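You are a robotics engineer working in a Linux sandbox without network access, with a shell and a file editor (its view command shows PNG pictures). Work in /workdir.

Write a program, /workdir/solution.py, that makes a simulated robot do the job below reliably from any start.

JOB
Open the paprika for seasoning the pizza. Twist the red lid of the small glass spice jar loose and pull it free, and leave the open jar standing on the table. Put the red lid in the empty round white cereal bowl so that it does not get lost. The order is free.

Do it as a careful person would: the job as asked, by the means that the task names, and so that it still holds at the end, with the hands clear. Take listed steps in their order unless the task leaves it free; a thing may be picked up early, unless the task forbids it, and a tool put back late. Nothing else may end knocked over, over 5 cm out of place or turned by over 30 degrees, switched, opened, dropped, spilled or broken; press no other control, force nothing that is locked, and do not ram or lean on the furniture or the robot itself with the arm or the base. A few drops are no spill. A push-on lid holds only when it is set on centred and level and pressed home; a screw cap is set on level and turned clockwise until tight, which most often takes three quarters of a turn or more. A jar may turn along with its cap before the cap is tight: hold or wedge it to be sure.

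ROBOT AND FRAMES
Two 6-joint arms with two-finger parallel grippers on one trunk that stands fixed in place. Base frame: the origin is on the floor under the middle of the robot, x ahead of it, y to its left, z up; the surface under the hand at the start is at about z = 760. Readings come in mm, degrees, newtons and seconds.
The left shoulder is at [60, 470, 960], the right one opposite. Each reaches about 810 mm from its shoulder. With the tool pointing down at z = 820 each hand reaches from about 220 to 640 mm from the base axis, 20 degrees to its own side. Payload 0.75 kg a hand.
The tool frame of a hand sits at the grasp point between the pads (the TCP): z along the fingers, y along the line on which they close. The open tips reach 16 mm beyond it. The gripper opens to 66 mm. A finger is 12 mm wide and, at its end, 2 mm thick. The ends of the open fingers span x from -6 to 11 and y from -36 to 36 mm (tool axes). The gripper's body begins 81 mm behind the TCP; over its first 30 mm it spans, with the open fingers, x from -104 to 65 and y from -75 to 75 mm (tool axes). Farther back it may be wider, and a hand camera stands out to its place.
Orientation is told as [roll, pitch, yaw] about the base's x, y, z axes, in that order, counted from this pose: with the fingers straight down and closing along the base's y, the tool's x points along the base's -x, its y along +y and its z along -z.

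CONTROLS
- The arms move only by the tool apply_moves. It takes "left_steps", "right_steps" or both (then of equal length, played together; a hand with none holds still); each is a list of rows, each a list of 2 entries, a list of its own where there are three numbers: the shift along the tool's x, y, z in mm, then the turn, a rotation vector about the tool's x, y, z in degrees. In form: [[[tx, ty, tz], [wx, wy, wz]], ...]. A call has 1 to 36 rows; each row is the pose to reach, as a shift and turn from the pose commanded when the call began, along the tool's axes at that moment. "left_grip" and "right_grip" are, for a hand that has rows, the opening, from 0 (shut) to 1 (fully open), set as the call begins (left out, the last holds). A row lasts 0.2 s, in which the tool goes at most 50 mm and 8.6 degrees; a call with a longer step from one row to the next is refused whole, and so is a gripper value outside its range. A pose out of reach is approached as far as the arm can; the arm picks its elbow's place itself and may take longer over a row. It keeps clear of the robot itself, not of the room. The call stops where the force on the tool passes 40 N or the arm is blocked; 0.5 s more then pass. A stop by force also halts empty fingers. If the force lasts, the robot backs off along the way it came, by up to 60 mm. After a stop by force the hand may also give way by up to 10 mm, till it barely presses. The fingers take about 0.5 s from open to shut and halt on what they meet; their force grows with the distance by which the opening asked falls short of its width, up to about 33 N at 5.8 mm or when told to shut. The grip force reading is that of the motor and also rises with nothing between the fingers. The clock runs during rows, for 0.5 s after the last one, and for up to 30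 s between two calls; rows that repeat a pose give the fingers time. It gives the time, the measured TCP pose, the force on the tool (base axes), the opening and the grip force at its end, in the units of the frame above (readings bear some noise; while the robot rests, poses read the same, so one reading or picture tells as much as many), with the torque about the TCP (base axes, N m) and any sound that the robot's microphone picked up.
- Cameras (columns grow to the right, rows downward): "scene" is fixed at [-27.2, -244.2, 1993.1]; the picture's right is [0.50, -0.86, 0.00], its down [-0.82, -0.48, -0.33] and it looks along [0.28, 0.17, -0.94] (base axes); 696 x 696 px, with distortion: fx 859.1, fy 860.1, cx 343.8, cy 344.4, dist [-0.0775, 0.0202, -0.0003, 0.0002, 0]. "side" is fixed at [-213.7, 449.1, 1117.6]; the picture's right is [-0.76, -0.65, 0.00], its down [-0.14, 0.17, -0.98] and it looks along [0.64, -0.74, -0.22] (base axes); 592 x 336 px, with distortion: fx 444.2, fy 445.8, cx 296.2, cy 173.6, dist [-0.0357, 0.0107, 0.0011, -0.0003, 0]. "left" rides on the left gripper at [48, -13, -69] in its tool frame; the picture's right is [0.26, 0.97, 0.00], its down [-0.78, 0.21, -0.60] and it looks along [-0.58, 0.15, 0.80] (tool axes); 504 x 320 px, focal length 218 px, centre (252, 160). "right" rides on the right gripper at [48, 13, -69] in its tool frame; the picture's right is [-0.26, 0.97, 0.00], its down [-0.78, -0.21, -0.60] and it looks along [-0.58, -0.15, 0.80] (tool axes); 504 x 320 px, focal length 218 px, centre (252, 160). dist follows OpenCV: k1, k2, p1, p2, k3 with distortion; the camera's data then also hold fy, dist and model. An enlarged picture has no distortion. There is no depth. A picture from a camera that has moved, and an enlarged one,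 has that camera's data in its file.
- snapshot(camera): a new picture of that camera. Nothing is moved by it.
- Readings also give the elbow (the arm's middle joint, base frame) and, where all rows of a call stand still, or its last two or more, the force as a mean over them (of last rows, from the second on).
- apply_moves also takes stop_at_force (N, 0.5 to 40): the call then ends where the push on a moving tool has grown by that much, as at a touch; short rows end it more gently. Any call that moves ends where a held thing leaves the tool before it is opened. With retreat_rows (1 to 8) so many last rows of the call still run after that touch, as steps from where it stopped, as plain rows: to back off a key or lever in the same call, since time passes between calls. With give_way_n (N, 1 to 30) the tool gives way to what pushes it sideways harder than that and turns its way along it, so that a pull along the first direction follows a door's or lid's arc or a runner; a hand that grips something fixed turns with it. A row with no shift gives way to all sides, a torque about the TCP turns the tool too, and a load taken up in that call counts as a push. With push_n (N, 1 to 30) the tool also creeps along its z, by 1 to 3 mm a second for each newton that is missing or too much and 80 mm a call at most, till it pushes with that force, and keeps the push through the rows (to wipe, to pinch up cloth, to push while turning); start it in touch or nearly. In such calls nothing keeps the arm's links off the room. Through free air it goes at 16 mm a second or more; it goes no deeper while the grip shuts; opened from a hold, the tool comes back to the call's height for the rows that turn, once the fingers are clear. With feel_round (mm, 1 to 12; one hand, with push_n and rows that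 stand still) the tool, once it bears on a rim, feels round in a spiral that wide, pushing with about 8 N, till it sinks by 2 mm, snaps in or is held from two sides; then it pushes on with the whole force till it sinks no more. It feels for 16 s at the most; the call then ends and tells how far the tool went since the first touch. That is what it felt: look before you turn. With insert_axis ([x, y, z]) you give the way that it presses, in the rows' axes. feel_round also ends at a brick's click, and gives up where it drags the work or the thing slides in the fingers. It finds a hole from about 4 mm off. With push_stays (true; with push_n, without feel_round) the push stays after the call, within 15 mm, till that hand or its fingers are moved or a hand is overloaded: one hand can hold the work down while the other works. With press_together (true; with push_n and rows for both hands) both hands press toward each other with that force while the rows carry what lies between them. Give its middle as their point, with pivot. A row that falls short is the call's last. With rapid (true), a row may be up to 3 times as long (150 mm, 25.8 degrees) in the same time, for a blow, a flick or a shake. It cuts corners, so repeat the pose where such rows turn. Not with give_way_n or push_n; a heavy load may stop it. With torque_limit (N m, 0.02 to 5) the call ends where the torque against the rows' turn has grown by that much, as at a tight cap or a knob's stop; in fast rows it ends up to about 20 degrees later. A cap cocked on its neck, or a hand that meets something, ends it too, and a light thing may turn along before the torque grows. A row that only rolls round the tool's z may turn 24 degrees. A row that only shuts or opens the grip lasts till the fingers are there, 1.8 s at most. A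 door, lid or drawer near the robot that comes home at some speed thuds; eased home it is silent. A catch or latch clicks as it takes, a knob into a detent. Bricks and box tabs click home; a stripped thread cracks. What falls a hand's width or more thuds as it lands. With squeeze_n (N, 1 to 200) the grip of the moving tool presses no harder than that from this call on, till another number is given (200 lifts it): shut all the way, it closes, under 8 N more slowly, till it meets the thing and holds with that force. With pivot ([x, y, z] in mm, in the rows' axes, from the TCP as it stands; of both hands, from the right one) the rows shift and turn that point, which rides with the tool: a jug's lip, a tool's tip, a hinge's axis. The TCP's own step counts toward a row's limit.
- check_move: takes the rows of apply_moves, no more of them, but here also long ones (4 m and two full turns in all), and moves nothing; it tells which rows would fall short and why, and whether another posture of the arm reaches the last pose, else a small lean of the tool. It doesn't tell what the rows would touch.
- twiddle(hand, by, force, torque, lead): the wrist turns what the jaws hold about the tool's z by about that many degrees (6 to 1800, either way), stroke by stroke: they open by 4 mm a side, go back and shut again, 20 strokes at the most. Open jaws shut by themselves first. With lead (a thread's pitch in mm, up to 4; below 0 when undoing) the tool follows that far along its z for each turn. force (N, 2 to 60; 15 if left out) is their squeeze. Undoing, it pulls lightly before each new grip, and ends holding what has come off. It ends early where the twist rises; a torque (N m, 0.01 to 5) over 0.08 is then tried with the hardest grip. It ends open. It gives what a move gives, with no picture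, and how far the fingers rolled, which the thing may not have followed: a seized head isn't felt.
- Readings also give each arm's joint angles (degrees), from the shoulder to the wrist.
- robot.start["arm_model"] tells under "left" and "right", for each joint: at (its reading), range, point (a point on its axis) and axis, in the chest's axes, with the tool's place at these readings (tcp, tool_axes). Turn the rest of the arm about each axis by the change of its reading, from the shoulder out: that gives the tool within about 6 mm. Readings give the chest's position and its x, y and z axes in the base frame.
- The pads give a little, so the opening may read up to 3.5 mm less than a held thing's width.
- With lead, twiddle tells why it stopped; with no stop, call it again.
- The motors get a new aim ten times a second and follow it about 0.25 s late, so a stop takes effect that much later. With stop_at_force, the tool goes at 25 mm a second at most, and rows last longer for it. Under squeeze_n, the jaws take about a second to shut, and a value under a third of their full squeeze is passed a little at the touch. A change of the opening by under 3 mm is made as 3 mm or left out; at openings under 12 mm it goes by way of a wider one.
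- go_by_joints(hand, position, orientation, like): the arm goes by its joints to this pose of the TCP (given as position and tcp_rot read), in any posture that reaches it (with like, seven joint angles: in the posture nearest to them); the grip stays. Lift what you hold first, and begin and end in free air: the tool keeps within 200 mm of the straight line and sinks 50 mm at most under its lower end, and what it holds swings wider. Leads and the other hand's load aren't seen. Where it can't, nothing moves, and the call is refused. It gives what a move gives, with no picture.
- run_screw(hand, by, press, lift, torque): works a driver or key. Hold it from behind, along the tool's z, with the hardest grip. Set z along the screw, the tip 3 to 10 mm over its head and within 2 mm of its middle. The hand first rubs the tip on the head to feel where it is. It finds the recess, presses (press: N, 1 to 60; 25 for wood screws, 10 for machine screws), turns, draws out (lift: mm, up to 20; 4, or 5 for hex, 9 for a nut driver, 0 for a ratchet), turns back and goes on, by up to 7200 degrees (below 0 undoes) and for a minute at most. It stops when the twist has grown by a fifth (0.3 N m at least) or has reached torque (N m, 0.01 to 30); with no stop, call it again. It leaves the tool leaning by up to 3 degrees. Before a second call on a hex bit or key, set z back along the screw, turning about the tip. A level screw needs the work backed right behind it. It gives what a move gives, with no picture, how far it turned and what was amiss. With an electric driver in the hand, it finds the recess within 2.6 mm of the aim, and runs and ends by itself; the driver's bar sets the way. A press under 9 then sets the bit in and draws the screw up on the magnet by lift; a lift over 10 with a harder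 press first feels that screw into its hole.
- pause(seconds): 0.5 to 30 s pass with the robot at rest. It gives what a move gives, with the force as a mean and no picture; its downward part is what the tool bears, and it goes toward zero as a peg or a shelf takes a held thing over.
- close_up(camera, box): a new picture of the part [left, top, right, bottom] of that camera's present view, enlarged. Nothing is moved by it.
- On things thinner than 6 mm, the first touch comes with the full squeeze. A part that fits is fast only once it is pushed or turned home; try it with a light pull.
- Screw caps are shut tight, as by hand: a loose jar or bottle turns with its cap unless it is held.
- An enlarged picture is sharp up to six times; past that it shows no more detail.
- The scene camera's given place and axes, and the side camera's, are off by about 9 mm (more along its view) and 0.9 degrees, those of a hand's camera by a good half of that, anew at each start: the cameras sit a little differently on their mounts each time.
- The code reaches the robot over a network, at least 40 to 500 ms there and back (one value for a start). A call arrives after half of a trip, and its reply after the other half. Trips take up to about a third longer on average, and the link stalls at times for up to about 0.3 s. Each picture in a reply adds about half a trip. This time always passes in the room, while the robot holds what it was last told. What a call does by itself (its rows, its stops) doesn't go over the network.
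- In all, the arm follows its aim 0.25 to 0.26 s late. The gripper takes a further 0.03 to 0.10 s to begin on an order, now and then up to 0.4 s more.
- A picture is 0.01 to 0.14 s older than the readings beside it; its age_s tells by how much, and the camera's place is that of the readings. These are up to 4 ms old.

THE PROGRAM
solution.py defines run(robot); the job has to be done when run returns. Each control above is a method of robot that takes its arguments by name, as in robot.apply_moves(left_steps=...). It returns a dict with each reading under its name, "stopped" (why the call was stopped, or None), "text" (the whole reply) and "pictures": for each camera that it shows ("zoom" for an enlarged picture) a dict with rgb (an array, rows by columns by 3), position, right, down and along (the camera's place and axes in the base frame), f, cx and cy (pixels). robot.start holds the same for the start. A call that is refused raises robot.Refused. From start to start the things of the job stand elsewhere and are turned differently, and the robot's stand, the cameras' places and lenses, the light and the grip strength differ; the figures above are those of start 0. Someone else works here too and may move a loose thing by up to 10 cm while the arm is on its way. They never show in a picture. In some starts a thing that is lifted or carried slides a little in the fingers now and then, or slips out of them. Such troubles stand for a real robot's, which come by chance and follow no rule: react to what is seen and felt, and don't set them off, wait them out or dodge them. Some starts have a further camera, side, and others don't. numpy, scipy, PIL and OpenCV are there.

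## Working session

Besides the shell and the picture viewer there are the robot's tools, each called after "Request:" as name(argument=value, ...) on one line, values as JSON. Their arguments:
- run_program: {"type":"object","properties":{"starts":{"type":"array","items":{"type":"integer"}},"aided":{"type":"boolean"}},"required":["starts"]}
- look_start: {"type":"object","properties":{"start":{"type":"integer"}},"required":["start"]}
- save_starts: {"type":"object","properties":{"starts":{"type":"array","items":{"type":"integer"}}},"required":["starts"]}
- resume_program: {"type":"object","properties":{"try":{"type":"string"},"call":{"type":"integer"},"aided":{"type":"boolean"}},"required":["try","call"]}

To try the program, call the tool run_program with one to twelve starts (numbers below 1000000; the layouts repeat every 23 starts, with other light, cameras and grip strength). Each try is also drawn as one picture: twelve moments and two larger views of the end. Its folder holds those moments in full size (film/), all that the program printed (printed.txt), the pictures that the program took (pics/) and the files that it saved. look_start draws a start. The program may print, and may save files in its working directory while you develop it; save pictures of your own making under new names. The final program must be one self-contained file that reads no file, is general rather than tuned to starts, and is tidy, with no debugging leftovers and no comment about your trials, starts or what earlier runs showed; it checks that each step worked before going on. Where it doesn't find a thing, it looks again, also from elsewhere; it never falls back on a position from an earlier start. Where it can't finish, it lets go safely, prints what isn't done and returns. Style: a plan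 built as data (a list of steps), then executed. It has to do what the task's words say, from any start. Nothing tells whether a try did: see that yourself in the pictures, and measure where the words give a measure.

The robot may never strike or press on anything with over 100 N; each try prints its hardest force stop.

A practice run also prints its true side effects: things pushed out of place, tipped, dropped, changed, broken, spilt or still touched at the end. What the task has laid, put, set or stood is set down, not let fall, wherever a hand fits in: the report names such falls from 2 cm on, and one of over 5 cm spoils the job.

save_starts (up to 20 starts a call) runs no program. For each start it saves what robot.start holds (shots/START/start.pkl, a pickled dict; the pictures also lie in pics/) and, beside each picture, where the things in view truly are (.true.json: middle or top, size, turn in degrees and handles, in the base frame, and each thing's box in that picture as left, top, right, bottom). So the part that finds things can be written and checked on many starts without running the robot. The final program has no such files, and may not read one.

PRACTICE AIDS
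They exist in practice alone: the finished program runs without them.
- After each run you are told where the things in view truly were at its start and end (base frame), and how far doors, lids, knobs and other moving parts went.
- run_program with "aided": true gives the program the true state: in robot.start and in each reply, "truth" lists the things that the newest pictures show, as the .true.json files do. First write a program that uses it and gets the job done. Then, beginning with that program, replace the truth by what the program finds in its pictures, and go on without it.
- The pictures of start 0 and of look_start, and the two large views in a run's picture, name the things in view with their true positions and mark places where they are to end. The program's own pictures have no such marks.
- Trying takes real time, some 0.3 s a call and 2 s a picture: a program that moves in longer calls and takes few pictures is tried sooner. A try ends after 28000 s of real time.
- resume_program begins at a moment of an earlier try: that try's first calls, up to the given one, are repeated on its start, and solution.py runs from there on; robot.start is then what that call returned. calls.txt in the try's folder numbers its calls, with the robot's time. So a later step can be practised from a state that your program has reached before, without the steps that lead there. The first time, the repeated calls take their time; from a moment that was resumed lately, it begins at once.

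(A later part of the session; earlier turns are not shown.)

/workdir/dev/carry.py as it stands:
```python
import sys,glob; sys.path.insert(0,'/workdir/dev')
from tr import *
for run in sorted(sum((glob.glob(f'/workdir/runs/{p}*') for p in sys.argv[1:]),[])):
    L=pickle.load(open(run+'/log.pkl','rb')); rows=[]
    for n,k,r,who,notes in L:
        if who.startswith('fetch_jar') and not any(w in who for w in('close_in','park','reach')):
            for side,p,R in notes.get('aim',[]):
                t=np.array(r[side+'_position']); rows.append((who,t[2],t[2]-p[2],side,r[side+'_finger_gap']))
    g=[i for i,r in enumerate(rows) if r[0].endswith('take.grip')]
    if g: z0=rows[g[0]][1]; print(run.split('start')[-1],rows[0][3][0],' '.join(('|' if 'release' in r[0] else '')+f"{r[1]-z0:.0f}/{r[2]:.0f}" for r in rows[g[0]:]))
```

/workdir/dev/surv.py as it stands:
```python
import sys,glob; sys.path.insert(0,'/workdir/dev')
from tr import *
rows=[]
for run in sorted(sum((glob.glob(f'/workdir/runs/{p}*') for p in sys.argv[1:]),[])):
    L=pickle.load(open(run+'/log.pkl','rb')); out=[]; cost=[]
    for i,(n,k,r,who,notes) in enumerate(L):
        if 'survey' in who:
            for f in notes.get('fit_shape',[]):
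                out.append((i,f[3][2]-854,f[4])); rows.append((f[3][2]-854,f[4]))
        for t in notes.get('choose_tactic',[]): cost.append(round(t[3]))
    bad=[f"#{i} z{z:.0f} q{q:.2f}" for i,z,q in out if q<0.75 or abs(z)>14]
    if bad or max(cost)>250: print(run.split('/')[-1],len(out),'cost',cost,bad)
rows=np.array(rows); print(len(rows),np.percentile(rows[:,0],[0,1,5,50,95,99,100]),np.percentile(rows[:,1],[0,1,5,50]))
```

Request:
run_program(starts=[210,213,224,229,207,208,209,211,212,214,215,216])

```text
start 210: the program ran to its end; ended at 274 s after 167 calls; force stops 0; side effects: none; picture: runs/023_start210/film.png
truly, at the start (base frame, mm): spice jar middle [499.0, 116.0, 810.0], turned 46.0 degrees; lid middle [499.0, 116.0, 854.0], turned 46.0 degrees; small bowl middle [408.0, -110.0, 794.0], turned -126.0 degrees; salt shaker middle [420.0, 170.0, 804.0], turned -90.0 degrees; mozzarella piece middle [582.0, -94.0, 794.0], turned -80.0 degrees; mozzarella piece middle [584.0, -119.0, 795.0], turned -87.0 degrees; mozzarella piece middle [603.0, -92.0, 791.0], turned -92.0 degrees; mozzarella piece middle [599.0, -64.0, 790.0], turned -100.0 degrees; mozzarella piece middle [614.0, -142.0, 805.0], turned -89.0 degrees; mozzarella piece middle [597.0, -135.0, 784.0], turned -98.0 degrees; mozzarella piece middle [597.0, -111.0, 778.0], turned -88.0 degrees; mozzarella piece middle [621.0, -113.0, 801.0], turned -56.0 degrees; mozzarella piece middle [613.0, -85.0, 778.0], turned -104.0 degrees
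truly, at the end (base frame, mm): spice jar middle [339.0, 14.0, 810.0], turned 46.0 degrees; lid middle [413.0, -107.0, 777.0], turned -98.0 degrees; small bowl middle [410.0, -112.0, 794.0], turned -127.0 degrees; salt shaker middle [420.0, 170.0, 804.0], turned -90.0 degrees; pastry brush middle [520.0, 480.0, 766.0], turned -85.0 degrees; wooden spoon middle [600.0, 450.0, 768.0], turned -94.0 degrees; mozzarella piece middle [584.0, -119.0, 795.0], turned -87.0 degrees; mozzarella piece middle [614.0, -142.0, 805.0], turned -89.0 degrees; mozzarella piece middle [597.0, -135.0, 784.0], turned -98.0 degrees
Done: the open jar stands on the table and its lid lies in the bowl.

start 213: the program ran to its end; ended at 301 s after 166 calls; force stops 0; side effects: none; picture: runs/023_start213/film.png
truly, at the start (base frame, mm): spice jar middle [490.0, 134.0, 810.0], turned 88.0 degrees; lid middle [490.0, 134.0, 854.0], turned 88.0 degrees; small bowl middle [350.0, -36.0, 794.0], turned 20.0 degrees; salt shaker middle [420.0, 220.0, 804.0], turned -90.0 degrees; mozzarella piece middle [584.0, -69.0, 795.0], turned -87.0 degrees; mozzarella piece middle [582.0, -44.0, 794.0], turned -80.0 degrees; mozzarella piece middle [614.0, -92.0, 805.0], turned -89.0 degrees; mozzarella crumb middle [577.0, -20.0, 772.0], turned -82.0 degrees; mozzarella piece middle [597.0, -85.0, 784.0], turned -98.0 degrees; mozzarella piece middle [603.0, -42.0, 791.0], turned -92.0 degrees; mozzarella piece middle [597.0, -61.0, 778.0], turned -88.0 degrees; mozzarella piece middle [621.0, -63.0, 801.0], turned -56.0 degrees; mozzarella piece middle [599.0, -14.0, 790.0], turned -100.0 degrees; mozzarella piece middle [613.0, -35.0, 778.0], turned -104.0 degrees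; mozzarella piece middle [625.0, -89.0, 785.0], turned -95.0 degrees; mozzarella piece middle [638.0, -98.0, 798.0], turned -91.0 degrees
truly, at the end (base frame, mm): spice jar middle [334.0, 114.0, 810.0], turned 88.0 degrees; lid middle [355.0, -35.0, 777.0], turned 5.0 degrees; small bowl middle [350.0, -36.0, 794.0], turned 20.0 degrees; salt shaker middle [420.0, 220.0, 804.0], turned -90.0 degrees; pastry brush middle [520.0, 530.0, 766.0], turned -85.0 degrees; wooden spoon middle [600.0, 500.0, 768.0], turned -94.0 degrees
Done: the open jar stands on the table and its lid lies in the bowl.

start 224: the program ran to its end; ended at 208 s after 130 calls; force stops 0; side effects: none; picture: runs/023_start224/film.png
truly, at the start (base frame, mm): spice jar middle [488.0, -35.0, 810.0], turned 133.0 degrees; lid middle [488.0, -35.0, 854.0], turned 133.0 degrees; small bowl middle [352.0, -45.0, 794.0], turned 79.0 degrees; salt shaker middle [470.0, 270.0, 804.0], turned -90.0 degrees; mozzarella piece middle [632.0, 6.0, 794.0], turned -80.0 degrees; mozzarella piece middle [634.0, -19.0, 795.0], turned -87.0 degrees; mozzarella piece middle [649.0, 36.0, 790.0], turned -100.0 degrees; mozzarella piece middle [653.0, 8.0, 791.0], turned -92.0 degrees; mozzarella piece middle [647.0, -11.0, 778.0], turned -88.0 degrees; mozzarella piece middle [663.0, 15.0, 778.0], turned -104.0 degrees; mozzarella piece middle [671.0, -13.0, 801.0], turned -56.0 degrees; mozzarella piece middle [647.0, -35.0, 784.0], turned -98.0 degrees; mozzarella piece middle [664.0, -42.0, 805.0], turned -89.0 degrees; square bowl middle [684.0, 15.0, 804.0], turned -90.0 degrees; mozzarella crumb middle [689.0, 76.0, 773.0], turned -75.0 degrees; mozzarella crumb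 middle [677.0, 37.0, 769.0], turned -88.0 degrees
truly, at the end (base frame, mm): spice jar middle [485.0, -39.0, 810.0], turned 135.0 degrees; lid middle [354.0, -41.0, 777.0], turned 35.0 degrees; small bowl middle [352.0, -45.0, 794.0], turned 79.0 degrees; salt shaker middle [470.0, 270.0, 804.0], turned -90.0 degrees; pastry brush middle [570.0, 580.0, 766.0], turned -85.0 degrees
Done: the open jar stands on the table and its lid lies in the bowl.

start 229: the program ran to its end; ended at 254 s after 171 calls; force stops 0; side effects: none; picture: runs/023_start229/film.png
truly, at the start (base frame, mm): spice jar middle [487.0, 172.0, 810.0], turned -149.0 degrees; lid middle [487.0, 172.0, 854.0], turned -149.0 degrees; small bowl middle [353.0, -31.0, 794.0], turned -132.0 degrees; salt shaker middle [420.0, 220.0, 804.0], turned -90.0 degrees; mozzarella piece middle [582.0, -45.0, 794.0], turned -80.0 degrees; mozzarella piece middle [584.0, -69.0, 795.0], turned -87.0 degrees; mozzarella piece middle [603.0, -42.0, 791.0], turned -92.0 degrees; mozzarella piece middle [599.0, -15.0, 790.0], turned -100.0 degrees; mozzarella piece middle [614.0, -92.0, 805.0], turned -89.0 degrees; mozzarella piece middle [597.0, -85.0, 784.0], turned -98.0 degrees; mozzarella piece middle [621.0, -63.0, 801.0], turned -56.0 degrees; mozzarella piece middle [613.0, -35.0, 778.0], turned -104.0 degrees; square bowl middle [634.0, -35.0, 804.0], turned -90.0 degrees; mozzarella piece middle [628.0, -63.0, 786.0], turned -84.0 degrees; mozzarella piece middle [625.0, -89.0, 785.0], turned -95.0 degrees; mozzarella piece middle [638.0, -98.0, 798.0], turned -91.0 degrees
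truly, at the end (base frame, mm): spice jar middle [283.0, 96.0, 810.0], turned -141.0 degrees; lid middle [358.0, -117.0, 777.0], turned 115.0 degrees; small bowl middle [352.0, -123.0, 794.0], turned -131.0 degrees; salt shaker middle [420.0, 220.0, 804.0], turned -90.0 degrees; pastry brush middle [520.0, 530.0, 766.0], turned -85.0 degrees; wooden spoon middle [600.0, 500.0, 768.0], turned -94.0 degrees
Trouble: the robot refused go_by_joints: it found no way there; nothing moved.
Done: the open jar stands on the table and its lid lies in the bowl.

start 207: the program ran to its end; ended at 244 s after 130 calls; force stops 0; side effects: none; picture: runs/023_start207/film.png
truly, at the start (base frame, mm): spice jar middle [364.0, 38.0, 810.0], turned -125.0 degrees; lid middle [364.0, 38.0, 854.0], turned -125.0 degrees; small bowl middle [334.0, -140.0, 794.0], turned 64.0 degrees; salt shaker middle [420.0, 270.0, 804.0], turned -90.0 degrees; mozzarella piece middle [599.0, 36.0, 790.0], turned -100.0 degrees; mozzarella piece middle [584.0, -19.0, 795.0], turned -87.0 degrees; mozzarella piece middle [603.0, 8.0, 791.0], turned -92.0 degrees
truly, at the end (base frame, mm): spice jar middle [370.0, 38.0, 810.0], turned -124.0 degrees; lid middle [339.0, -140.0, 777.0], turned 97.0 degrees; small bowl middle [334.0, -141.0, 794.0], turned 63.0 degrees; flowered plate middle [636.0, 218.0, 769.0], turned -90.0 degrees
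Done: the open jar stands on the table and its lid lies in the bowl.

start 208: the program ran to its end; ended at 190 s after 132 calls; force stops 0; side effects: none; picture: runs/023_start208/film.png
truly, at the start (base frame, mm): spice jar middle [338.0, 48.0, 810.0], turned -137.0 degrees; lid middle [338.0, 48.0, 854.0], turned -137.0 degrees; small bowl middle [388.0, -327.0, 794.0], turned 1.0 degrees; salt shaker middle [420.0, 170.0, 804.0], turned -90.0 degrees; mozzarella piece middle [584.0, -119.0, 795.0], turned -87.0 degrees; mozzarella piece middle [582.0, -95.0, 794.0], turned -80.0 degrees; mozzarella piece middle [614.0, -142.0, 805.0], turned -89.0 degrees; mozzarella piece middle [597.0, -135.0, 784.0], turned -98.0 degrees; mozzarella piece middle [621.0, -113.0, 801.0], turned -56.0 degrees; mozzarella piece middle [597.0, -111.0, 778.0], turned -88.0 degrees; mozzarella piece middle [603.0, -92.0, 791.0], turned -92.0 degrees; mozzarella piece middle [638.0, -148.0, 798.0], turned -91.0 degrees; mozzarella piece middle [599.0, -65.0, 790.0], turned -100.0 degrees; mozzarella piece middle [628.0, -113.0, 786.0], turned -84.0 degrees; square bowl middle [634.0, -85.0, 804.0], turned -90.0 degrees; mozzarella piece middle [613.0, -85.0, 778.0], turned -104.0 degrees
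truly, at the end (base frame, mm): spice jar middle [340.0, 47.0, 810.0], turned -134.0 degrees; lid middle [388.0, -327.0, 777.0], turned 78.0 degrees; small bowl middle [387.0, -324.0, 794.0], turned 2.0 degrees; salt shaker middle [420.0, 170.0, 804.0], turned -90.0 degrees; pastry brush middle [520.0, 480.0, 766.0], turned -85.0 degrees; wooden spoon middle [600.0, 450.0, 768.0], turned -94.0 degrees; mozzarella piece middle [584.0, -119.0, 795.0], turned -87.0 degrees; mozzarella piece middle [614.0, -142.0, 805.0], turned -89.0 degrees; mozzarella piece middle [597.0, -135.0, 784.0], turned -98.0 degrees
Done: the open jar stands on the table and its lid lies in the bowl.

start 209: the program ran to its end; ended at 235 s after 159 calls; force stops 0; side effects: none; picture: runs/023_start209/film.png
truly, at the start (base frame, mm): spice jar middle [425.0, 87.0, 810.0], turned -69.0 degrees; lid middle [425.0, 87.0, 854.0], turned -69.0 degrees; small bowl middle [409.0, -172.0, 794.0], turned -172.0 degrees; salt shaker middle [470.0, 220.0, 804.0], turned -90.0 degrees; mozzarella piece middle [634.0, -69.0, 795.0], turned -87.0 degrees; mozzarella piece middle [632.0, -44.0, 794.0], turned -80.0 degrees; flowered plate middle [686.0, 168.0, 769.0], turned -90.0 degrees; mozzarella piece middle [647.0, -85.0, 784.0], turned -98.0 degrees; mozzarella piece middle [664.0, -92.0, 805.0], turned -89.0 degrees; mozzarella crumb middle [627.0, -20.0, 772.0], turned -82.0 degrees; mozzarella piece middle [647.0, -61.0, 778.0], turned -88.0 degrees; mozzarella piece middle [653.0, -42.0, 791.0], turned -92.0 degrees; mozzarella piece middle [671.0, -63.0, 801.0], turned -56.0 degrees; mozzarella piece middle [649.0, -14.0, 790.0], turned -100.0 degrees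; mozzarella piece middle [675.0, -89.0, 785.0], turned -95.0 degrees; pastry brush middle [570.0, 530.0, 766.0], turned -85.0 degrees
truly, at the end (base frame, mm): spice jar middle [372.0, 48.0, 810.0], turned -57.0 degrees; lid middle [411.0, -170.0, 777.0], turned 140.0 degrees; small bowl middle [411.0, -174.0, 794.0], turned -173.0 degrees; salt shaker middle [470.0, 220.0, 804.0], turned -90.0 degrees; pastry brush middle [570.0, 530.0, 766.0], turned -85.0 degrees; wooden spoon middle [650.0, 500.0, 768.0], turned -94.0 degrees
Done: the open jar stands on the table and its lid lies in the bowl.

start 211: the program ran to its end; ended at 263 s after 166 calls; force stops 0; side effects: none; picture: runs/023_start211/film.png
truly, at the start (base frame, mm): spice jar middle [445.0, 135.0, 810.0], turned -18.0 degrees; lid middle [445.0, 135.0, 854.0], turned -18.0 degrees; small bowl middle [502.0, -164.0, 794.0], turned -7.0 degrees; salt shaker middle [470.0, 320.0, 804.0], turned -90.0 degrees; mozzarella piece middle [634.0, 31.0, 795.0], turned -87.0 degrees
truly, at the end (base frame, mm): spice jar middle [415.0, 10.0, 810.0], turned -15.0 degrees; lid middle [503.0, -166.0, 777.0], turned -153.0 degrees; small bowl middle [504.0, -168.0, 794.0], turned -6.0 degrees; salt shaker middle [470.0, 320.0, 804.0], turned -90.0 degrees; pizza pan middle [440.0, -680.0, 769.0], turned -90.0 degrees; pastry brush middle [570.0, 630.0, 766.0], turned -85.0 degrees
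Done: the open jar stands on the table and its lid lies in the bowl.

start 212: the program ran to its end; ended at 195 s after 130 calls; force stops 0; side effects: none; picture: runs/023_start212/film.png
truly, at the start (base frame, mm): spice jar middle [325.0, 29.0, 810.0], turned 48.0 degrees; lid middle [325.0, 29.0, 854.0], turned 48.0 degrees; small bowl middle [384.0, -121.0, 794.0], turned -61.0 degrees; salt shaker middle [420.0, 270.0, 804.0], turned -90.0 degrees; mozzarella piece middle [582.0, 5.0, 794.0], turned -80.0 degrees; mozzarella piece middle [584.0, -19.0, 795.0], turned -87.0 degrees; mozzarella crumb middle [577.0, 30.0, 772.0], turned -82.0 degrees; mozzarella piece middle [599.0, 35.0, 790.0], turned -100.0 degrees; mozzarella piece middle [614.0, -42.0, 805.0], turned -89.0 degrees; mozzarella piece middle [597.0, -35.0, 784.0], turned -98.0 degrees; mozzarella piece middle [603.0, 8.0, 791.0], turned -92.0 degrees; mozzarella piece middle [597.0, -11.0, 778.0], turned -88.0 degrees; mozzarella piece middle [621.0, -13.0, 801.0], turned -56.0 degrees; mozzarella piece middle [613.0, 15.0, 778.0], turned -104.0 degrees; square bowl middle [634.0, 15.0, 804.0], turned -90.0 degrees; mozzarella piece middle [638.0, -48.0, 798.0], turned -91.0 degrees
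truly, at the end (base frame, mm): spice jar middle [327.0, 30.0, 810.0], turned 56.0 degrees; lid middle [449.0, -165.0, 777.0], turned -86.0 degrees; small bowl middle [445.0, -164.0, 794.0], turned -59.0 degrees; salt shaker middle [420.0, 270.0, 804.0], turned -90.0 degrees; pastry brush middle [520.0, 580.0, 766.0], turned -85.0 degrees; wooden spoon middle [600.0, 550.0, 768.0], turned -94.0 degrees; flowered plate middle [636.0, 217.0, 769.0], turned -90.0 degrees
Done: the open jar stands on the table and its lid lies in the bowl.

start 214: the program ran to its end; ended at 246 s after 163 calls; force stops 0; side effects: none; picture: runs/023_start214/film.png
truly, at the start (base frame, mm): spice jar middle [441.0, 136.0, 810.0], turned 102.0 degrees; lid middle [441.0, 136.0, 854.0], turned 102.0 degrees; small bowl middle [383.0, -55.0, 794.0], turned 136.0 degrees; salt shaker middle [420.0, 370.0, 804.0], turned -90.0 degrees; mozzarella piece middle [582.0, 106.0, 794.0], turned -80.0 degrees; mozzarella crumb middle [577.0, 130.0, 772.0], turned -82.0 degrees; mozzarella piece middle [599.0, 136.0, 790.0], turned -100.0 degrees; mozzarella piece middle [584.0, 81.0, 795.0], turned -87.0 degrees; mozzarella piece middle [603.0, 108.0, 791.0], turned -92.0 degrees; mozzarella piece middle [621.0, 87.0, 801.0], turned -56.0 degrees; mozzarella piece middle [597.0, 89.0, 778.0], turned -88.0 degrees; mozzarella piece middle [613.0, 115.0, 778.0], turned -104.0 degrees; square bowl middle [634.0, 115.0, 804.0], turned -90.0 degrees; mozzarella piece middle [614.0, 58.0, 805.0], turned -89.0 degrees; mozzarella crumb middle [639.0, 176.0, 773.0], turned -75.0 degrees; mozzarella piece middle [597.0, 65.0, 784.0], turned -98.0 degrees
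truly, at the end (base frame, mm): spice jar middle [326.0, 78.0, 810.0], turned 99.0 degrees; lid middle [437.0, -59.0, 777.0], turned -33.0 degrees; small bowl middle [437.0, -62.0, 794.0], turned 137.0 degrees; salt shaker middle [420.0, 370.0, 804.0], turned -90.0 degrees; pizza pan middle [390.0, -630.0, 769.0], turned -90.0 degrees; flowered plate middle [636.0, 318.0, 769.0], turned -90.0 degrees; mozzarella crumb middle [577.0, 130.0, 772.0], turned -82.0 degrees; mozzarella piece middle [582.0, 106.0, 794.0], turned -80.0 degrees; mozzarella piece middle [599.0, 136.0, 790.0], turned -100.0 degrees
Done: the open jar stands on the table and its lid lies in the bowl.

start 215: the program ran to its end; ended at 254 s after 158 calls; force stops 0; side effects: none; picture: runs/023_start215/film.png
truly, at the start (base frame, mm): spice jar middle [379.0, 111.0, 810.0], turned 71.0 degrees; lid middle [379.0, 111.0, 854.0], turned 71.0 degrees; small bowl middle [345.0, -29.0, 794.0], turned 112.0 degrees; salt shaker middle [470.0, 270.0, 804.0], turned -90.0 degrees; mozzarella piece middle [634.0, -19.0, 795.0], turned -87.0 degrees; mozzarella piece middle [632.0, 6.0, 794.0], turned -80.0 degrees; mozzarella crumb middle [627.0, 30.0, 772.0], turned -82.0 degrees; mozzarella piece middle [664.0, -42.0, 805.0], turned -89.0 degrees; mozzarella piece middle [647.0, -35.0, 784.0], turned -98.0 degrees; mozzarella piece middle [653.0, 8.0, 791.0], turned -92.0 degrees; mozzarella piece middle [647.0, -11.0, 778.0], turned -88.0 degrees; mozzarella piece middle [671.0, -13.0, 801.0], turned -56.0 degrees; mozzarella piece middle [649.0, 36.0, 790.0], turned -100.0 degrees; mozzarella piece middle [663.0, 15.0, 778.0], turned -104.0 degrees; mozzarella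 piece middle [688.0, -48.0, 798.0], turned -91.0 degrees; mozzarella piece middle [678.0, -13.0, 786.0], turned -84.0 degrees
truly, at the end (base frame, mm): spice jar middle [344.0, 107.0, 810.0], turned 72.0 degrees; lid middle [347.0, -27.0, 777.0], turned -35.0 degrees; small bowl middle [345.0, -29.0, 794.0], turned 112.0 degrees; salt shaker middle [470.0, 270.0, 804.0], turned -90.0 degrees
Done: the open jar stands on the table and its lid lies in the bowl.

start 216: the program ran to its end; ended at 202 s after 130 calls; force stops 0; side effects: none; picture: runs/023_start216/film.png
truly, at the start (base frame, mm): spice jar middle [324.0, 37.0, 810.0], turned -63.0 degrees; lid middle [324.0, 37.0, 854.0], turned -63.0 degrees; small bowl middle [350.0, -113.0, 794.0], turned 116.0 degrees; salt shaker middle [420.0, 220.0, 804.0], turned -90.0 degrees; mozzarella piece middle [582.0, -45.0, 794.0], turned -80.0 degrees; mozzarella piece middle [614.0, -92.0, 805.0], turned -89.0 degrees; mozzarella piece middle [599.0, -15.0, 790.0], turned -100.0 degrees; mozzarella piece middle [621.0, -63.0, 801.0], turned -56.0 degrees; mozzarella piece middle [603.0, -42.0, 791.0], turned -92.0 degrees; mozzarella piece middle [638.0, -98.0, 798.0], turned -91.0 degrees; flowered plate middle [636.0, 167.0, 769.0], turned -90.0 degrees; mozzarella piece middle [613.0, -35.0, 778.0], turned -104.0 degrees; mozzarella crumb middle [639.0, 26.0, 773.0], turned -75.0 degrees; square bowl middle [634.0, -35.0, 804.0], turned -90.0 degrees; mozzarella crumb middle [627.0, -13.0, 769.0], turned -88.0 degrees; mozzarella piece middle [660.0, -70.0, 795.0], turned -106.0 degrees
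truly, at the end (base frame, mm): spice jar middle [329.0, 36.0, 810.0], turned -63.0 degrees; lid middle [355.0, -114.0, 777.0], turned 157.0 degrees; small bowl middle [350.0, -114.0, 794.0], turned 115.0 degrees; salt shaker middle [420.0, 220.0, 804.0], turned -90.0 degrees; pastry brush middle [520.0, 530.0, 766.0], turned -85.0 degrees; wooden spoon middle [600.0, 500.0, 768.0], turned -94.0 degrees
Done: the open jar stands on the table and its lid lies in the bowl.
```

```bash
cd /workdir && python3 dev/sm.py 023 | cut -c1-220; python3 dev/surv.py 023; python3 dev/carry.py 023 | cut -c1-200; cat runs/023_start229/printed.txt
```

```text
023_start207 [c1 sh(0,0) h-80 st(38, 60, 60) ] strokes 5 tilt 0 F 34 
023_start208 [c3 sh(0,0) h-60 st(38, 60, 60) ] strokes 5 tilt 0 F 27 
023_start209 [c39 sh(-60,-40) h-90 st(38, 60, 60) left] strokes 5 tilt 0 F 26 b:lay_l0.60
023_start210 [c179 sh(-160,-100) h-90 st(38, 60, 60) left] strokes 5 tilt 0 F 26 b:lay_l0.60
023_start211 [c50 sh(-40,-120) h-100 st(38, 50, 60) left] strokes 5 tilt 0 F 27 b:lay_l0.65
023_start212 [c0 sh(0,0) h-90 st(38, 60, 60) ] strokes 5 tilt 0 F 28 b:lay_l0.48
023_start213 [c228 sh(-160,-20) h-80 st(45, 40, 60) left] strokes 5 tilt 0 F 27 b:lay_l0.56
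023_start214 [c52 sh(-120,-60) h-90 st(38, 60, 60) left] strokes 5 tilt 0 F 28 b:lay_l0.44
023_start215 [c62 sh(-40,0) h-80 st(45, 40, 60) left] strokes 5 tilt 0 F 26 b:lay_l0.60
023_start216 [c3 sh(0,0) h-60 st(38, 60, 60) ] strokes 5 tilt 0 F 26 b:lay_l0.60
023_start224 [c97 sh(0,0) h-90 st(38, 30, 60) ] strokes 5 tilt 0 F 23 b:lay_l0.54
023_start229 [c190 sh(-200,-80) h-90 st(38, 50, 60) left] strokes 5 tilt 0 F 28 b:lay_l0.54
023_start207 5 cost [1] ['#18 z-16 q0.88']
023_start212 5 cost [0] ['#9 z-15 q0.94']
023_start229 5 cost [190] ['#12 z14 q0.92']
60 [-15.64767301 -15.21478966 -12.59092885  -6.1709611    2.99093961
  12.61583181  14.16548847] [0.8125     0.82479167 0.83333333 0.91666667]
209 l 0/7 0/-5 0/-16 8/-20 14/-18 16/-17 15/-17 16/-17 16/-17 |11/6 |7/6 |6/10 |2/6
210 l 0/5 0/-6 0/-18 5/-25 12/-25 16/-20 18/-19 18/-18 18/-19 18/-18 19/-18 19/-17 19/-18 19/-17 20/-17 20/-16 |16/5 |11/6 |6/5 |1/6 |0/10 |-5/5
211 l 0/3 0/-9 0/-20 12/-21 19/-13 30/-2 35/3 35/3 34/2 34/2 35/2 33/1 |27/4 |22/4 |18/5 |14/6 |8/5 |3/5 |-1/6 |-1/11 |-6/6
213 l 0/7 0/-5 2/-15 5/-22 13/-21 17/-17 18/-16 19/-15 19/-15 19/-15 20/-14 21/-13 22/-12 23/-11 |18/5 |13/5 |7/5 |2/4 |0/8 |-3/5
214 l 0/6 -0/-6 2/-16 10/-18 15/-15 16/-14 16/-13 17/-13 17/-13 16/-13 17/-13 18/-12 |13/6 |9/7 |4/6 |1/8 |1/13 |-6/7
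215 l 0/5 -0/-8 3/-17 10/-19 18/-12 17/-14 17/-14 |11/4 |7/5 |1/4 |0/8 |-4/4
229 l 0/6 0/-6 -0/-18 10/-20 16/-16 18/-14 17/-15 18/-14 19/-13 18/-13 18/-13 20/-12 20/-12 19/-13 19/-13 20/-11 |15/4 |10/4 |5/4 |1/6 |1/11 |-6/4
Trouble: the robot refused go_by_joints: it found no way there; nothing moved.
Done: the open jar stands on the table and its lid lies in the bowl.
```

View /workdir/runs/023_start229/film.png

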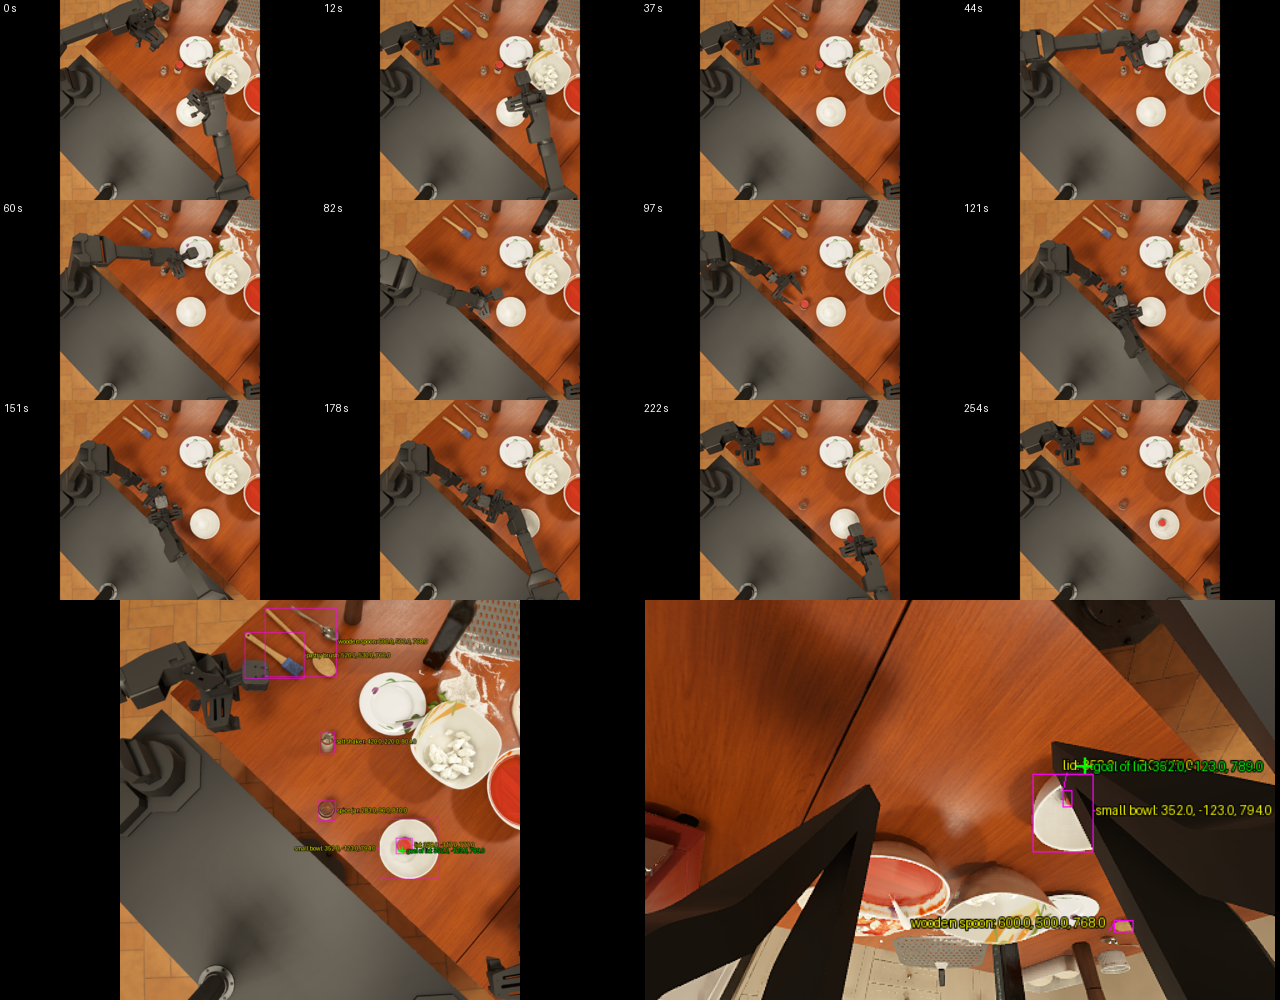

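```bash
cd /workdir && for r in 017 019 020 021 023; do grep -H "Trouble\|Not done" runs/${r}_*/printed.txt | sed 's/runs.//; s/.printed.txt//' | uniq -c | cut -c1-150; done
```

```text
      1 017_start109:Trouble: the bowl is not seen where it was.
      6 017_start114:Trouble: the jar is not seen standing in its place.
      1 017_start114:Not done: check that the open jar stands.
      6 017_start98:Trouble: the bowl is not seen where it was.
      1 017_start98:Trouble: the place is out of the right hand's reach.
      1 017_start98:Not done: lay the lid in the bowl; check that the lid lies in the bowl; let go of the jar; check that the open jar stands.
      1 019_start120:Trouble: the robot refused go_by_joints: it found no way there; nothing moved.
      1 020_start133:Trouble: the robot refused go_by_joints: it found no way there; nothing moved.
      1 020_start144:Trouble: the robot refused go_by_joints: it found no way there; nothing moved.
      1 021_start160:Trouble: the bowl is not seen where it was.
      1 021_start164:Trouble: the jar is not seen where it was set down.
      5 021_start164:Trouble: the lid is nowhere to be seen.
      1 021_start164:Not done: stand the jar where both hands can work on it; hold the jar; twist the lid loose and pull it free; carry the lid over t
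      1 023_start229:Trouble: the robot refused go_by_joints: it found no way there; nothing moved.
```

Request:
run_program(starts=[217,218,219,220,221,222,223,225,226,227,228,233])

```text
start 217: the program ran to its end; ended at 232 s after 163 calls; force stops 0; side effects: none; picture: runs/024_start217/film.png
truly, at the start (base frame, mm): spice jar middle [371.0, 96.0, 810.0], turned 95.0 degrees; lid middle [371.0, 96.0, 854.0], turned 95.0 degrees; small bowl middle [342.0, -140.0, 794.0], turned 119.0 degrees; mozzarella piece middle [582.0, -94.0, 794.0], turned -80.0 degrees; mozzarella piece middle [584.0, -119.0, 795.0], turned -87.0 degrees; salt shaker middle [420.0, 170.0, 804.0], turned -90.0 degrees; mozzarella crumb middle [577.0, -70.0, 772.0], turned -82.0 degrees; mozzarella piece middle [614.0, -142.0, 805.0], turned -89.0 degrees; mozzarella piece middle [603.0, -92.0, 791.0], turned -92.0 degrees; mozzarella piece middle [597.0, -135.0, 784.0], turned -98.0 degrees; mozzarella piece middle [599.0, -64.0, 790.0], turned -100.0 degrees; mozzarella piece middle [597.0, -111.0, 778.0], turned -88.0 degrees; mozzarella piece middle [621.0, -113.0, 801.0], turned -56.0 degrees; mozzarella piece middle [613.0, -85.0, 778.0], turned -104.0 degrees; square bowl middle [634.0, -85.0, 804.0], turned -90.0 degrees; mozzarella piece middle [625.0, -139.0, 785.0], turned -95.0 degrees
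truly, at the end (base frame, mm): spice jar middle [312.0, 59.0, 810.0], turned 98.0 degrees; lid middle [348.0, -141.0, 777.0], turned -29.0 degrees; small bowl middle [347.0, -142.0, 794.0], turned 118.0 degrees; salt shaker middle [420.0, 170.0, 804.0], turned -90.0 degrees; pastry brush middle [520.0, 480.0, 766.0], turned -85.0 degrees; wooden spoon middle [600.0, 450.0, 768.0], turned -94.0 degrees; mozzarella piece middle [584.0, -119.0, 795.0], turned -87.0 degrees; mozzarella piece middle [614.0, -142.0, 805.0], turned -89.0 degrees; mozzarella piece middle [597.0, -135.0, 784.0], turned -98.0 degrees
Done: the open jar stands on the table and its lid lies in the bowl.

start 218: the program ran to its end; ended at 224 s after 156 calls; force stops 0; side effects: none; picture: runs/024_start218/film.png
truly, at the start (base frame, mm): spice jar middle [458.0, 32.0, 810.0], turned 99.0 degrees; lid middle [458.0, 32.0, 854.0], turned 99.0 degrees; small bowl middle [322.0, -125.0, 794.0], turned -46.0 degrees; salt shaker middle [420.0, 270.0, 804.0], turned -90.0 degrees; mozzarella piece middle [584.0, -19.0, 795.0], turned -87.0 degrees; mozzarella piece middle [582.0, 6.0, 794.0], turned -80.0 degrees; mozzarella piece middle [614.0, -42.0, 805.0], turned -89.0 degrees; mozzarella piece middle [597.0, -35.0, 784.0], turned -98.0 degrees; mozzarella piece middle [621.0, -13.0, 801.0], turned -56.0 degrees; mozzarella piece middle [603.0, 8.0, 791.0], turned -92.0 degrees; mozzarella piece middle [638.0, -48.0, 798.0], turned -91.0 degrees; mozzarella piece middle [599.0, 36.0, 790.0], turned -100.0 degrees; mozzarella piece middle [613.0, 15.0, 778.0], turned -104.0 degrees; square bowl middle [634.0, 15.0, 804.0], turned -90.0 degrees; mozzarella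 piece middle [649.0, -32.0, 780.0], turned -87.0 degrees; mozzarella piece middle [660.0, -20.0, 795.0], turned -106.0 degrees
truly, at the end (base frame, mm): spice jar middle [456.0, -7.0, 810.0], turned 97.0 degrees; lid middle [322.0, -122.0, 777.0], turned -31.0 degrees; small bowl middle [322.0, -125.0, 794.0], turned -46.0 degrees; salt shaker middle [420.0, 270.0, 804.0], turned -90.0 degrees; pastry brush middle [520.0, 580.0, 766.0], turned -85.0 degrees; wooden spoon middle [600.0, 550.0, 768.0], turned -94.0 degrees; flowered plate middle [636.0, 218.0, 769.0], turned -90.0 degrees
Done: the open jar stands on the table and its lid lies in the bowl.

start 219: the program ran to its end; ended at 344 s after 252 calls; force stops 0; side effects: spice jar tipped; spice jar was pushed out of place; picture: runs/024_start219/film.png
truly, at the start (base frame, mm): spice jar middle [432.0, 111.0, 810.0], turned 152.0 degrees; lid middle [432.0, 111.0, 854.0], turned 152.0 degrees; small bowl middle [470.0, -129.0, 794.0], turned 94.0 degrees; salt shaker middle [470.0, 270.0, 804.0], turned -90.0 degrees; mozzarella piece middle [634.0, -19.0, 795.0], turned -87.0 degrees; mozzarella piece middle [632.0, 6.0, 794.0], turned -80.0 degrees; mozzarella piece middle [664.0, -42.0, 805.0], turned -89.0 degrees; mozzarella piece middle [647.0, -35.0, 784.0], turned -98.0 degrees; mozzarella crumb middle [627.0, 30.0, 772.0], turned -82.0 degrees; mozzarella piece middle [647.0, -11.0, 778.0], turned -88.0 degrees; mozzarella piece middle [671.0, -13.0, 801.0], turned -56.0 degrees; mozzarella piece middle [653.0, 8.0, 791.0], turned -92.0 degrees; mozzarella piece middle [649.0, 36.0, 790.0], turned -100.0 degrees; mozzarella piece middle [675.0, -39.0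, 785.0], turned -95.0 degrees; mozzarella piece middle [688.0, -48.0, 798.0], turned -91.0 degrees; mozzarella piece middle [678.0, -13.0, 786.0], turned -84.0 degrees
truly, at the end (base frame, mm): spice jar middle [538.0, 124.0, 782.0], turned 55.0 degrees; lid middle [574.0, 98.0, 782.0], turned 55.0 degrees; small bowl middle [470.0, -129.0, 794.0], turned 94.0 degrees; salt shaker middle [470.0, 270.0, 804.0], turned -90.0 degrees; pastry brush middle [570.0, 580.0, 766.0], turned -85.0 degrees
Trouble: the jar is not seen where it was set down.
Trouble: the lid is nowhere to be seen.
Trouble: the lid is nowhere to be seen.
Trouble: the lid is nowhere to be seen.
Trouble: the lid is nowhere to be seen.
Trouble: the lid is nowhere to be seen.
Not done: stand the jar where both hands can work on it; hold the jar; twist the lid loose and pull it free; carry the lid over to the bowl; let go of the jar; lay the lid in the bowl; check that the lid lies in the bowl; check that the open jar stands.

start 220: the program ran to its end; ended at 216 s after 151 calls; force stops 0; side effects: none; picture: runs/024_start220/film.png
truly, at the start (base frame, mm): spice jar middle [418.0, 96.0, 810.0], turned 87.0 degrees; lid middle [418.0, 96.0, 854.0], turned 87.0 degrees; small bowl middle [440.0, -60.0, 794.0], turned -133.0 degrees; salt shaker middle [520.0, 270.0, 804.0], turned -90.0 degrees
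truly, at the end (base frame, mm): spice jar middle [415.0, 95.0, 810.0], turned 91.0 degrees; lid middle [440.0, -61.0, 777.0], turned -20.0 degrees; small bowl middle [441.0, -63.0, 794.0], turned -133.0 degrees; salt shaker middle [520.0, 270.0, 804.0], turned -90.0 degrees
Done: the open jar stands on the table and its lid lies in the bowl.

start 221: the program ran to its end; ended at 256 s after 162 calls; force stops 0; side effects: none; picture: runs/024_start221/film.png
truly, at the start (base frame, mm): spice jar middle [372.0, 146.0, 810.0], turned 118.0 degrees; lid middle [372.0, 146.0, 854.0], turned 118.0 degrees; small bowl middle [513.0, -163.0, 794.0], turned 175.0 degrees; mozzarella piece middle [634.0, 31.0, 795.0], turned -87.0 degrees; mozzarella piece middle [632.0, 56.0, 794.0], turned -80.0 degrees; mozzarella piece middle [664.0, 8.0, 805.0], turned -89.0 degrees; mozzarella piece middle [647.0, 15.0, 784.0], turned -98.0 degrees; salt shaker middle [470.0, 320.0, 804.0], turned -90.0 degrees; mozzarella piece middle [647.0, 39.0, 778.0], turned -88.0 degrees; mozzarella crumb middle [627.0, 80.0, 772.0], turned -82.0 degrees; mozzarella piece middle [671.0, 37.0, 801.0], turned -56.0 degrees; mozzarella piece middle [653.0, 58.0, 791.0], turned -92.0 degrees; mozzarella piece middle [675.0, 11.0, 785.0], turned -95.0 degrees; mozzarella piece middle [649.0, 86.0, 790.0], turned -100.0 degrees; mozzarella piece middle [688.0, 2.0, 798.0], turned -91.0 degrees; mozzarella piece middle [678.0, 37.0, 786.0], turned -84.0 degrees
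truly, at the end (base frame, mm): spice jar middle [355.0, 48.0, 810.0], turned 127.0 degrees; lid middle [515.0, -159.0, 777.0], turned -41.0 degrees; small bowl middle [513.0, -163.0, 794.0], turned 176.0 degrees; salt shaker middle [470.0, 320.0, 804.0], turned -90.0 degrees; pizza pan middle [440.0, -680.0, 769.0], turned -90.0 degrees; pastry brush middle [570.0, 630.0, 766.0], turned -85.0 degrees
Done: the open jar stands on the table and its lid lies in the bowl.

start 222: the program ran to its end; ended at 239 s after 166 calls; force stops 0; side effects: none; picture: runs/024_start222/film.png
truly, at the start (base frame, mm): spice jar middle [452.0, 153.0, 810.0], turned 42.0 degrees; lid middle [452.0, 153.0, 854.0], turned 42.0 degrees; small bowl middle [370.0, -105.0, 794.0], turned 139.0 degrees; mozzarella piece middle [582.0, -45.0, 794.0], turned -80.0 degrees; mozzarella piece middle [584.0, -69.0, 795.0], turned -87.0 degrees; mozzarella crumb middle [577.0, -20.0, 772.0], turned -82.0 degrees; mozzarella piece middle [614.0, -92.0, 805.0], turned -89.0 degrees; mozzarella piece middle [603.0, -42.0, 791.0], turned -92.0 degrees; mozzarella piece middle [597.0, -85.0, 784.0], turned -98.0 degrees; mozzarella piece middle [599.0, -15.0, 790.0], turned -100.0 degrees; mozzarella piece middle [597.0, -61.0, 778.0], turned -88.0 degrees; mozzarella piece middle [621.0, -63.0, 801.0], turned -56.0 degrees; salt shaker middle [420.0, 220.0, 804.0], turned -90.0 degrees; mozzarella piece middle [613.0, -35.0, 778.0], turned -104.0 degrees; square bowl middle [634.0, -35.0, 804.0], turned -90.0 degrees; mozzarella piece middle [628.0, -63.0, 786.0], turned -84.0 degrees
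truly, at the end (base frame, mm): spice jar middle [350.0, 31.0, 810.0], turned 42.0 degrees; lid middle [370.0, -100.0, 777.0], turned -99.0 degrees; small bowl middle [367.0, -103.0, 794.0], turned 139.0 degrees; salt shaker middle [420.0, 220.0, 804.0], turned -90.0 degrees; pastry brush middle [520.0, 530.0, 766.0], turned -85.0 degrees; wooden spoon middle [600.0, 500.0, 768.0], turned -94.0 degrees
Done: the open jar stands on the table and its lid lies in the bowl.

start 223: the program ran to its end; ended at 268 s after 166 calls; force stops 0; side effects: none; picture: runs/024_start223/film.png
truly, at the start (base frame, mm): spice jar middle [477.0, 172.0, 810.0], turned 57.0 degrees; lid middle [477.0, 172.0, 854.0], turned 57.0 degrees; small bowl middle [393.0, -120.0, 794.0], turned -88.0 degrees; salt shaker middle [470.0, 320.0, 804.0], turned -90.0 degrees
truly, at the end (base frame, mm): spice jar middle [440.0, 45.0, 810.0], turned 59.0 degrees; lid middle [393.0, -119.0, 777.0], turned -56.0 degrees; small bowl middle [390.0, -121.0, 794.0], turned -86.0 degrees; salt shaker middle [470.0, 320.0, 804.0], turned -90.0 degrees; pizza pan middle [440.0, -680.0, 769.0], turned -90.0 degrees
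Done: the open jar stands on the table and its lid lies in the bowl.

start 225: the program ran to its end; ended at 302 s after 166 calls; force stops 0; side effects: none; picture: runs/024_start225/film.png
truly, at the start (base frame, mm): spice jar middle [421.0, 64.0, 810.0], turned -4.0 degrees; lid middle [421.0, 64.0, 854.0], turned -4.0 degrees; small bowl middle [500.0, -255.0, 794.0], turned 116.0 degrees; salt shaker middle [520.0, 170.0, 804.0], turned -90.0 degrees; mozzarella piece middle [682.0, -94.0, 794.0], turned -80.0 degrees; mozzarella piece middle [684.0, -119.0, 795.0], turned -87.0 degrees; mozzarella piece middle [697.0, -135.0, 784.0], turned -98.0 degrees; mozzarella piece middle [697.0, -111.0, 778.0], turned -88.0 degrees; mozzarella piece middle [714.0, -142.0, 805.0], turned -89.0 degrees; mozzarella piece middle [703.0, -92.0, 791.0], turned -92.0 degrees; mozzarella piece middle [699.0, -64.0, 790.0], turned -100.0 degrees; mozzarella piece middle [721.0, -113.0, 801.0], turned -56.0 degrees
truly, at the end (base frame, mm): spice jar middle [422.0, 66.0, 810.0], turned 1.0 degrees; lid middle [503.0, -257.0, 777.0], turned -134.0 degrees; small bowl middle [499.0, -259.0, 794.0], turned 115.0 degrees; salt shaker middle [520.0, 170.0, 804.0], turned -90.0 degrees; pastry brush middle [620.0, 480.0, 766.0], turned -85.0 degrees
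Done: the open jar stands on the table and its lid lies in the bowl.

start 226: the program ran to its end; ended at 234 s after 162 calls; force stops 0; side effects: none; picture: runs/024_start226/film.png
truly, at the start (base frame, mm): spice jar middle [385.0, 113.0, 810.0], turned 137.0 degrees; lid middle [385.0, 113.0, 854.0], turned 137.0 degrees; small bowl middle [384.0, -129.0, 794.0], turned 179.0 degrees; salt shaker middle [470.0, 220.0, 804.0], turned -90.0 degrees; mozzarella piece middle [632.0, -45.0, 794.0], turned -80.0 degrees; mozzarella piece middle [634.0, -69.0, 795.0], turned -87.0 degrees; mozzarella crumb middle [627.0, -20.0, 772.0], turned -82.0 degrees; mozzarella piece middle [647.0, -85.0, 784.0], turned -98.0 degrees; mozzarella piece middle [664.0, -92.0, 805.0], turned -89.0 degrees; mozzarella piece middle [653.0, -42.0, 791.0], turned -92.0 degrees; mozzarella piece middle [647.0, -61.0, 778.0], turned -88.0 degrees; mozzarella piece middle [649.0, -15.0, 790.0], turned -100.0 degrees; mozzarella piece middle [671.0, -63.0, 801.0], turned -56.0 degrees; flowered plate middle [686.0, 167.0, 769.0], turned -90.0 degrees; mozzarella piece middle [663.0, -35.0, 778.0], turned -104.0 degrees; mozzarella piece middle [678.0, -63.0, 786.0], turned -84.0 degrees
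truly, at the end (base frame, mm): spice jar middle [353.0, 55.0, 810.0], turned 151.0 degrees; lid middle [386.0, -130.0, 777.0], turned -10.0 degrees; small bowl middle [387.0, -133.0, 794.0], turned 179.0 degrees; salt shaker middle [470.0, 220.0, 804.0], turned -90.0 degrees; wooden spoon middle [650.0, 500.0, 768.0], turned -94.0 degrees
Done: the open jar stands on the table and its lid lies in the bowl.

start 227: the program ran to its end; ended at 223 s after 131 calls; force stops 0; side effects: none; picture: runs/024_start227/film.png
truly, at the start (base frame, mm): spice jar middle [363.0, 103.0, 810.0], turned -104.0 degrees; lid middle [363.0, 103.0, 854.0], turned -104.0 degrees; small bowl middle [433.0, -157.0, 794.0], turned -133.0 degrees; salt shaker middle [470.0, 320.0, 804.0], turned -90.0 degrees; mozzarella piece middle [634.0, 31.0, 795.0], turned -87.0 degrees; mozzarella piece middle [632.0, 56.0, 794.0], turned -80.0 degrees; mozzarella piece middle [664.0, 8.0, 805.0], turned -89.0 degrees; mozzarella crumb middle [627.0, 80.0, 772.0], turned -82.0 degrees; mozzarella piece middle [647.0, 15.0, 784.0], turned -98.0 degrees; mozzarella piece middle [649.0, 86.0, 790.0], turned -100.0 degrees; mozzarella piece middle [647.0, 39.0, 778.0], turned -88.0 degrees; mozzarella piece middle [671.0, 37.0, 801.0], turned -56.0 degrees; mozzarella piece middle [653.0, 58.0, 791.0], turned -92.0 degrees; flowered plate middle [686.0, 268.0, 769.0], turned -90.0 degrees; mozzarella piece middle [688.0, 2.0, 798.0], turned -91.0 degrees; mozzarella piece middle [675.0, 11.0, 785.0], turned -95.0 degrees
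truly, at the end (base frame, mm): spice jar middle [368.0, 102.0, 810.0], turned -98.0 degrees; lid middle [434.0, -156.0, 777.0], turned 136.0 degrees; small bowl middle [431.0, -158.0, 794.0], turned -135.0 degrees; salt shaker middle [470.0, 320.0, 804.0], turned -90.0 degrees; pizza pan middle [440.0, -680.0, 769.0], turned -90.0 degrees
Done: the open jar stands on the table and its lid lies in the bowl.

start 228: the program ran to its end; ended at 258 s after 161 calls; force stops 0; side effects: none; picture: runs/024_start228/film.png
truly, at the start (base frame, mm): spice jar middle [367.0, 84.0, 810.0], turned -99.0 degrees; lid middle [367.0, 84.0, 854.0], turned -99.0 degrees; small bowl middle [437.0, -97.0, 794.0], turned 2.0 degrees; salt shaker middle [470.0, 270.0, 804.0], turned -90.0 degrees; flowered plate middle [686.0, 218.0, 769.0], turned -90.0 degrees; mozzarella crumb middle [627.0, 30.0, 772.0], turned -82.0 degrees; mozzarella piece middle [632.0, 6.0, 794.0], turned -80.0 degrees; mozzarella piece middle [649.0, 36.0, 790.0], turned -100.0 degrees; mozzarella piece middle [634.0, -19.0, 795.0], turned -87.0 degrees; mozzarella piece middle [653.0, 8.0, 791.0], turned -92.0 degrees; mozzarella piece middle [663.0, 15.0, 778.0], turned -104.0 degrees; mozzarella piece middle [647.0, -11.0, 778.0], turned -88.0 degrees; square bowl middle [684.0, 15.0, 804.0], turned -90.0 degrees; mozzarella crumb middle [677.0, 37.0, 769.0], turned -88.0 degrees; mozzarella piece middle [671.0, -13.0, 801.0], turned -56.0 degrees; basil sprig middle [726.0, 134.0, 794.0], turned -89.0 degrees
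truly, at the end (base frame, mm): spice jar middle [345.0, 42.0, 810.0], turned -100.0 degrees; lid middle [441.0, -98.0, 777.0], turned 126.0 degrees; small bowl middle [437.0, -99.0, 794.0], turned 1.0 degrees; salt shaker middle [470.0, 270.0, 804.0], turned -90.0 degrees; pastry brush middle [570.0, 580.0, 766.0], turned -85.0 degrees
Done: the open jar stands on the table and its lid lies in the bowl.

start 233: the program ran to its end; ended at 255 s after 163 calls; force stops 0; side effects: none; picture: runs/024_start233/film.png
truly, at the start (base frame, mm): spice jar middle [499.0, 116.0, 810.0], turned 46.0 degrees; lid middle [499.0, 116.0, 854.0], turned 46.0 degrees; small bowl middle [408.0, -110.0, 794.0], turned -127.0 degrees; salt shaker middle [420.0, 170.0, 804.0], turned -90.0 degrees; mozzarella piece middle [582.0, -95.0, 794.0], turned -80.0 degrees; mozzarella piece middle [584.0, -119.0, 795.0], turned -87.0 degrees; mozzarella crumb middle [576.0, -70.0, 772.0], turned -82.0 degrees; mozzarella piece middle [599.0, -65.0, 790.0], turned -100.0 degrees; mozzarella piece middle [603.0, -92.0, 791.0], turned -92.0 degrees; mozzarella piece middle [614.0, -142.0, 805.0], turned -89.0 degrees; mozzarella piece middle [597.0, -111.0, 778.0], turned -88.0 degrees; mozzarella piece middle [597.0, -135.0, 784.0], turned -98.0 degrees; mozzarella piece middle [621.0, -113.0, 801.0], turned -56.0 degrees; mozzarella piece middle [613.0, -85.0, 778.0], turned -104.0 degrees; square bowl middle [634.0, -85.0, 804.0], turned -90.0 degrees; mozzarella piece middle [628.0, -113.0, 786.0], turned -84.0 degrees
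truly, at the end (base frame, mm): spice jar middle [366.0, 32.0, 810.0], turned 48.0 degrees; lid middle [398.0, -166.0, 777.0], turned -92.0 degrees; small bowl middle [397.0, -170.0, 794.0], turned -127.0 degrees; salt shaker middle [420.0, 170.0, 804.0], turned -90.0 degrees; pastry brush middle [520.0, 480.0, 766.0], turned -85.0 degrees; wooden spoon middle [600.0, 450.0, 768.0], turned -94.0 degrees; mozzarella piece middle [584.0, -119.0, 795.0], turned -87.0 degrees; mozzarella piece middle [614.0, -142.0, 805.0], turned -89.0 degrees; mozzarella piece middle [597.0, -135.0, 784.0], turned -98.0 degrees
Done: the open jar stands on the table and its lid lies in the bowl.
```

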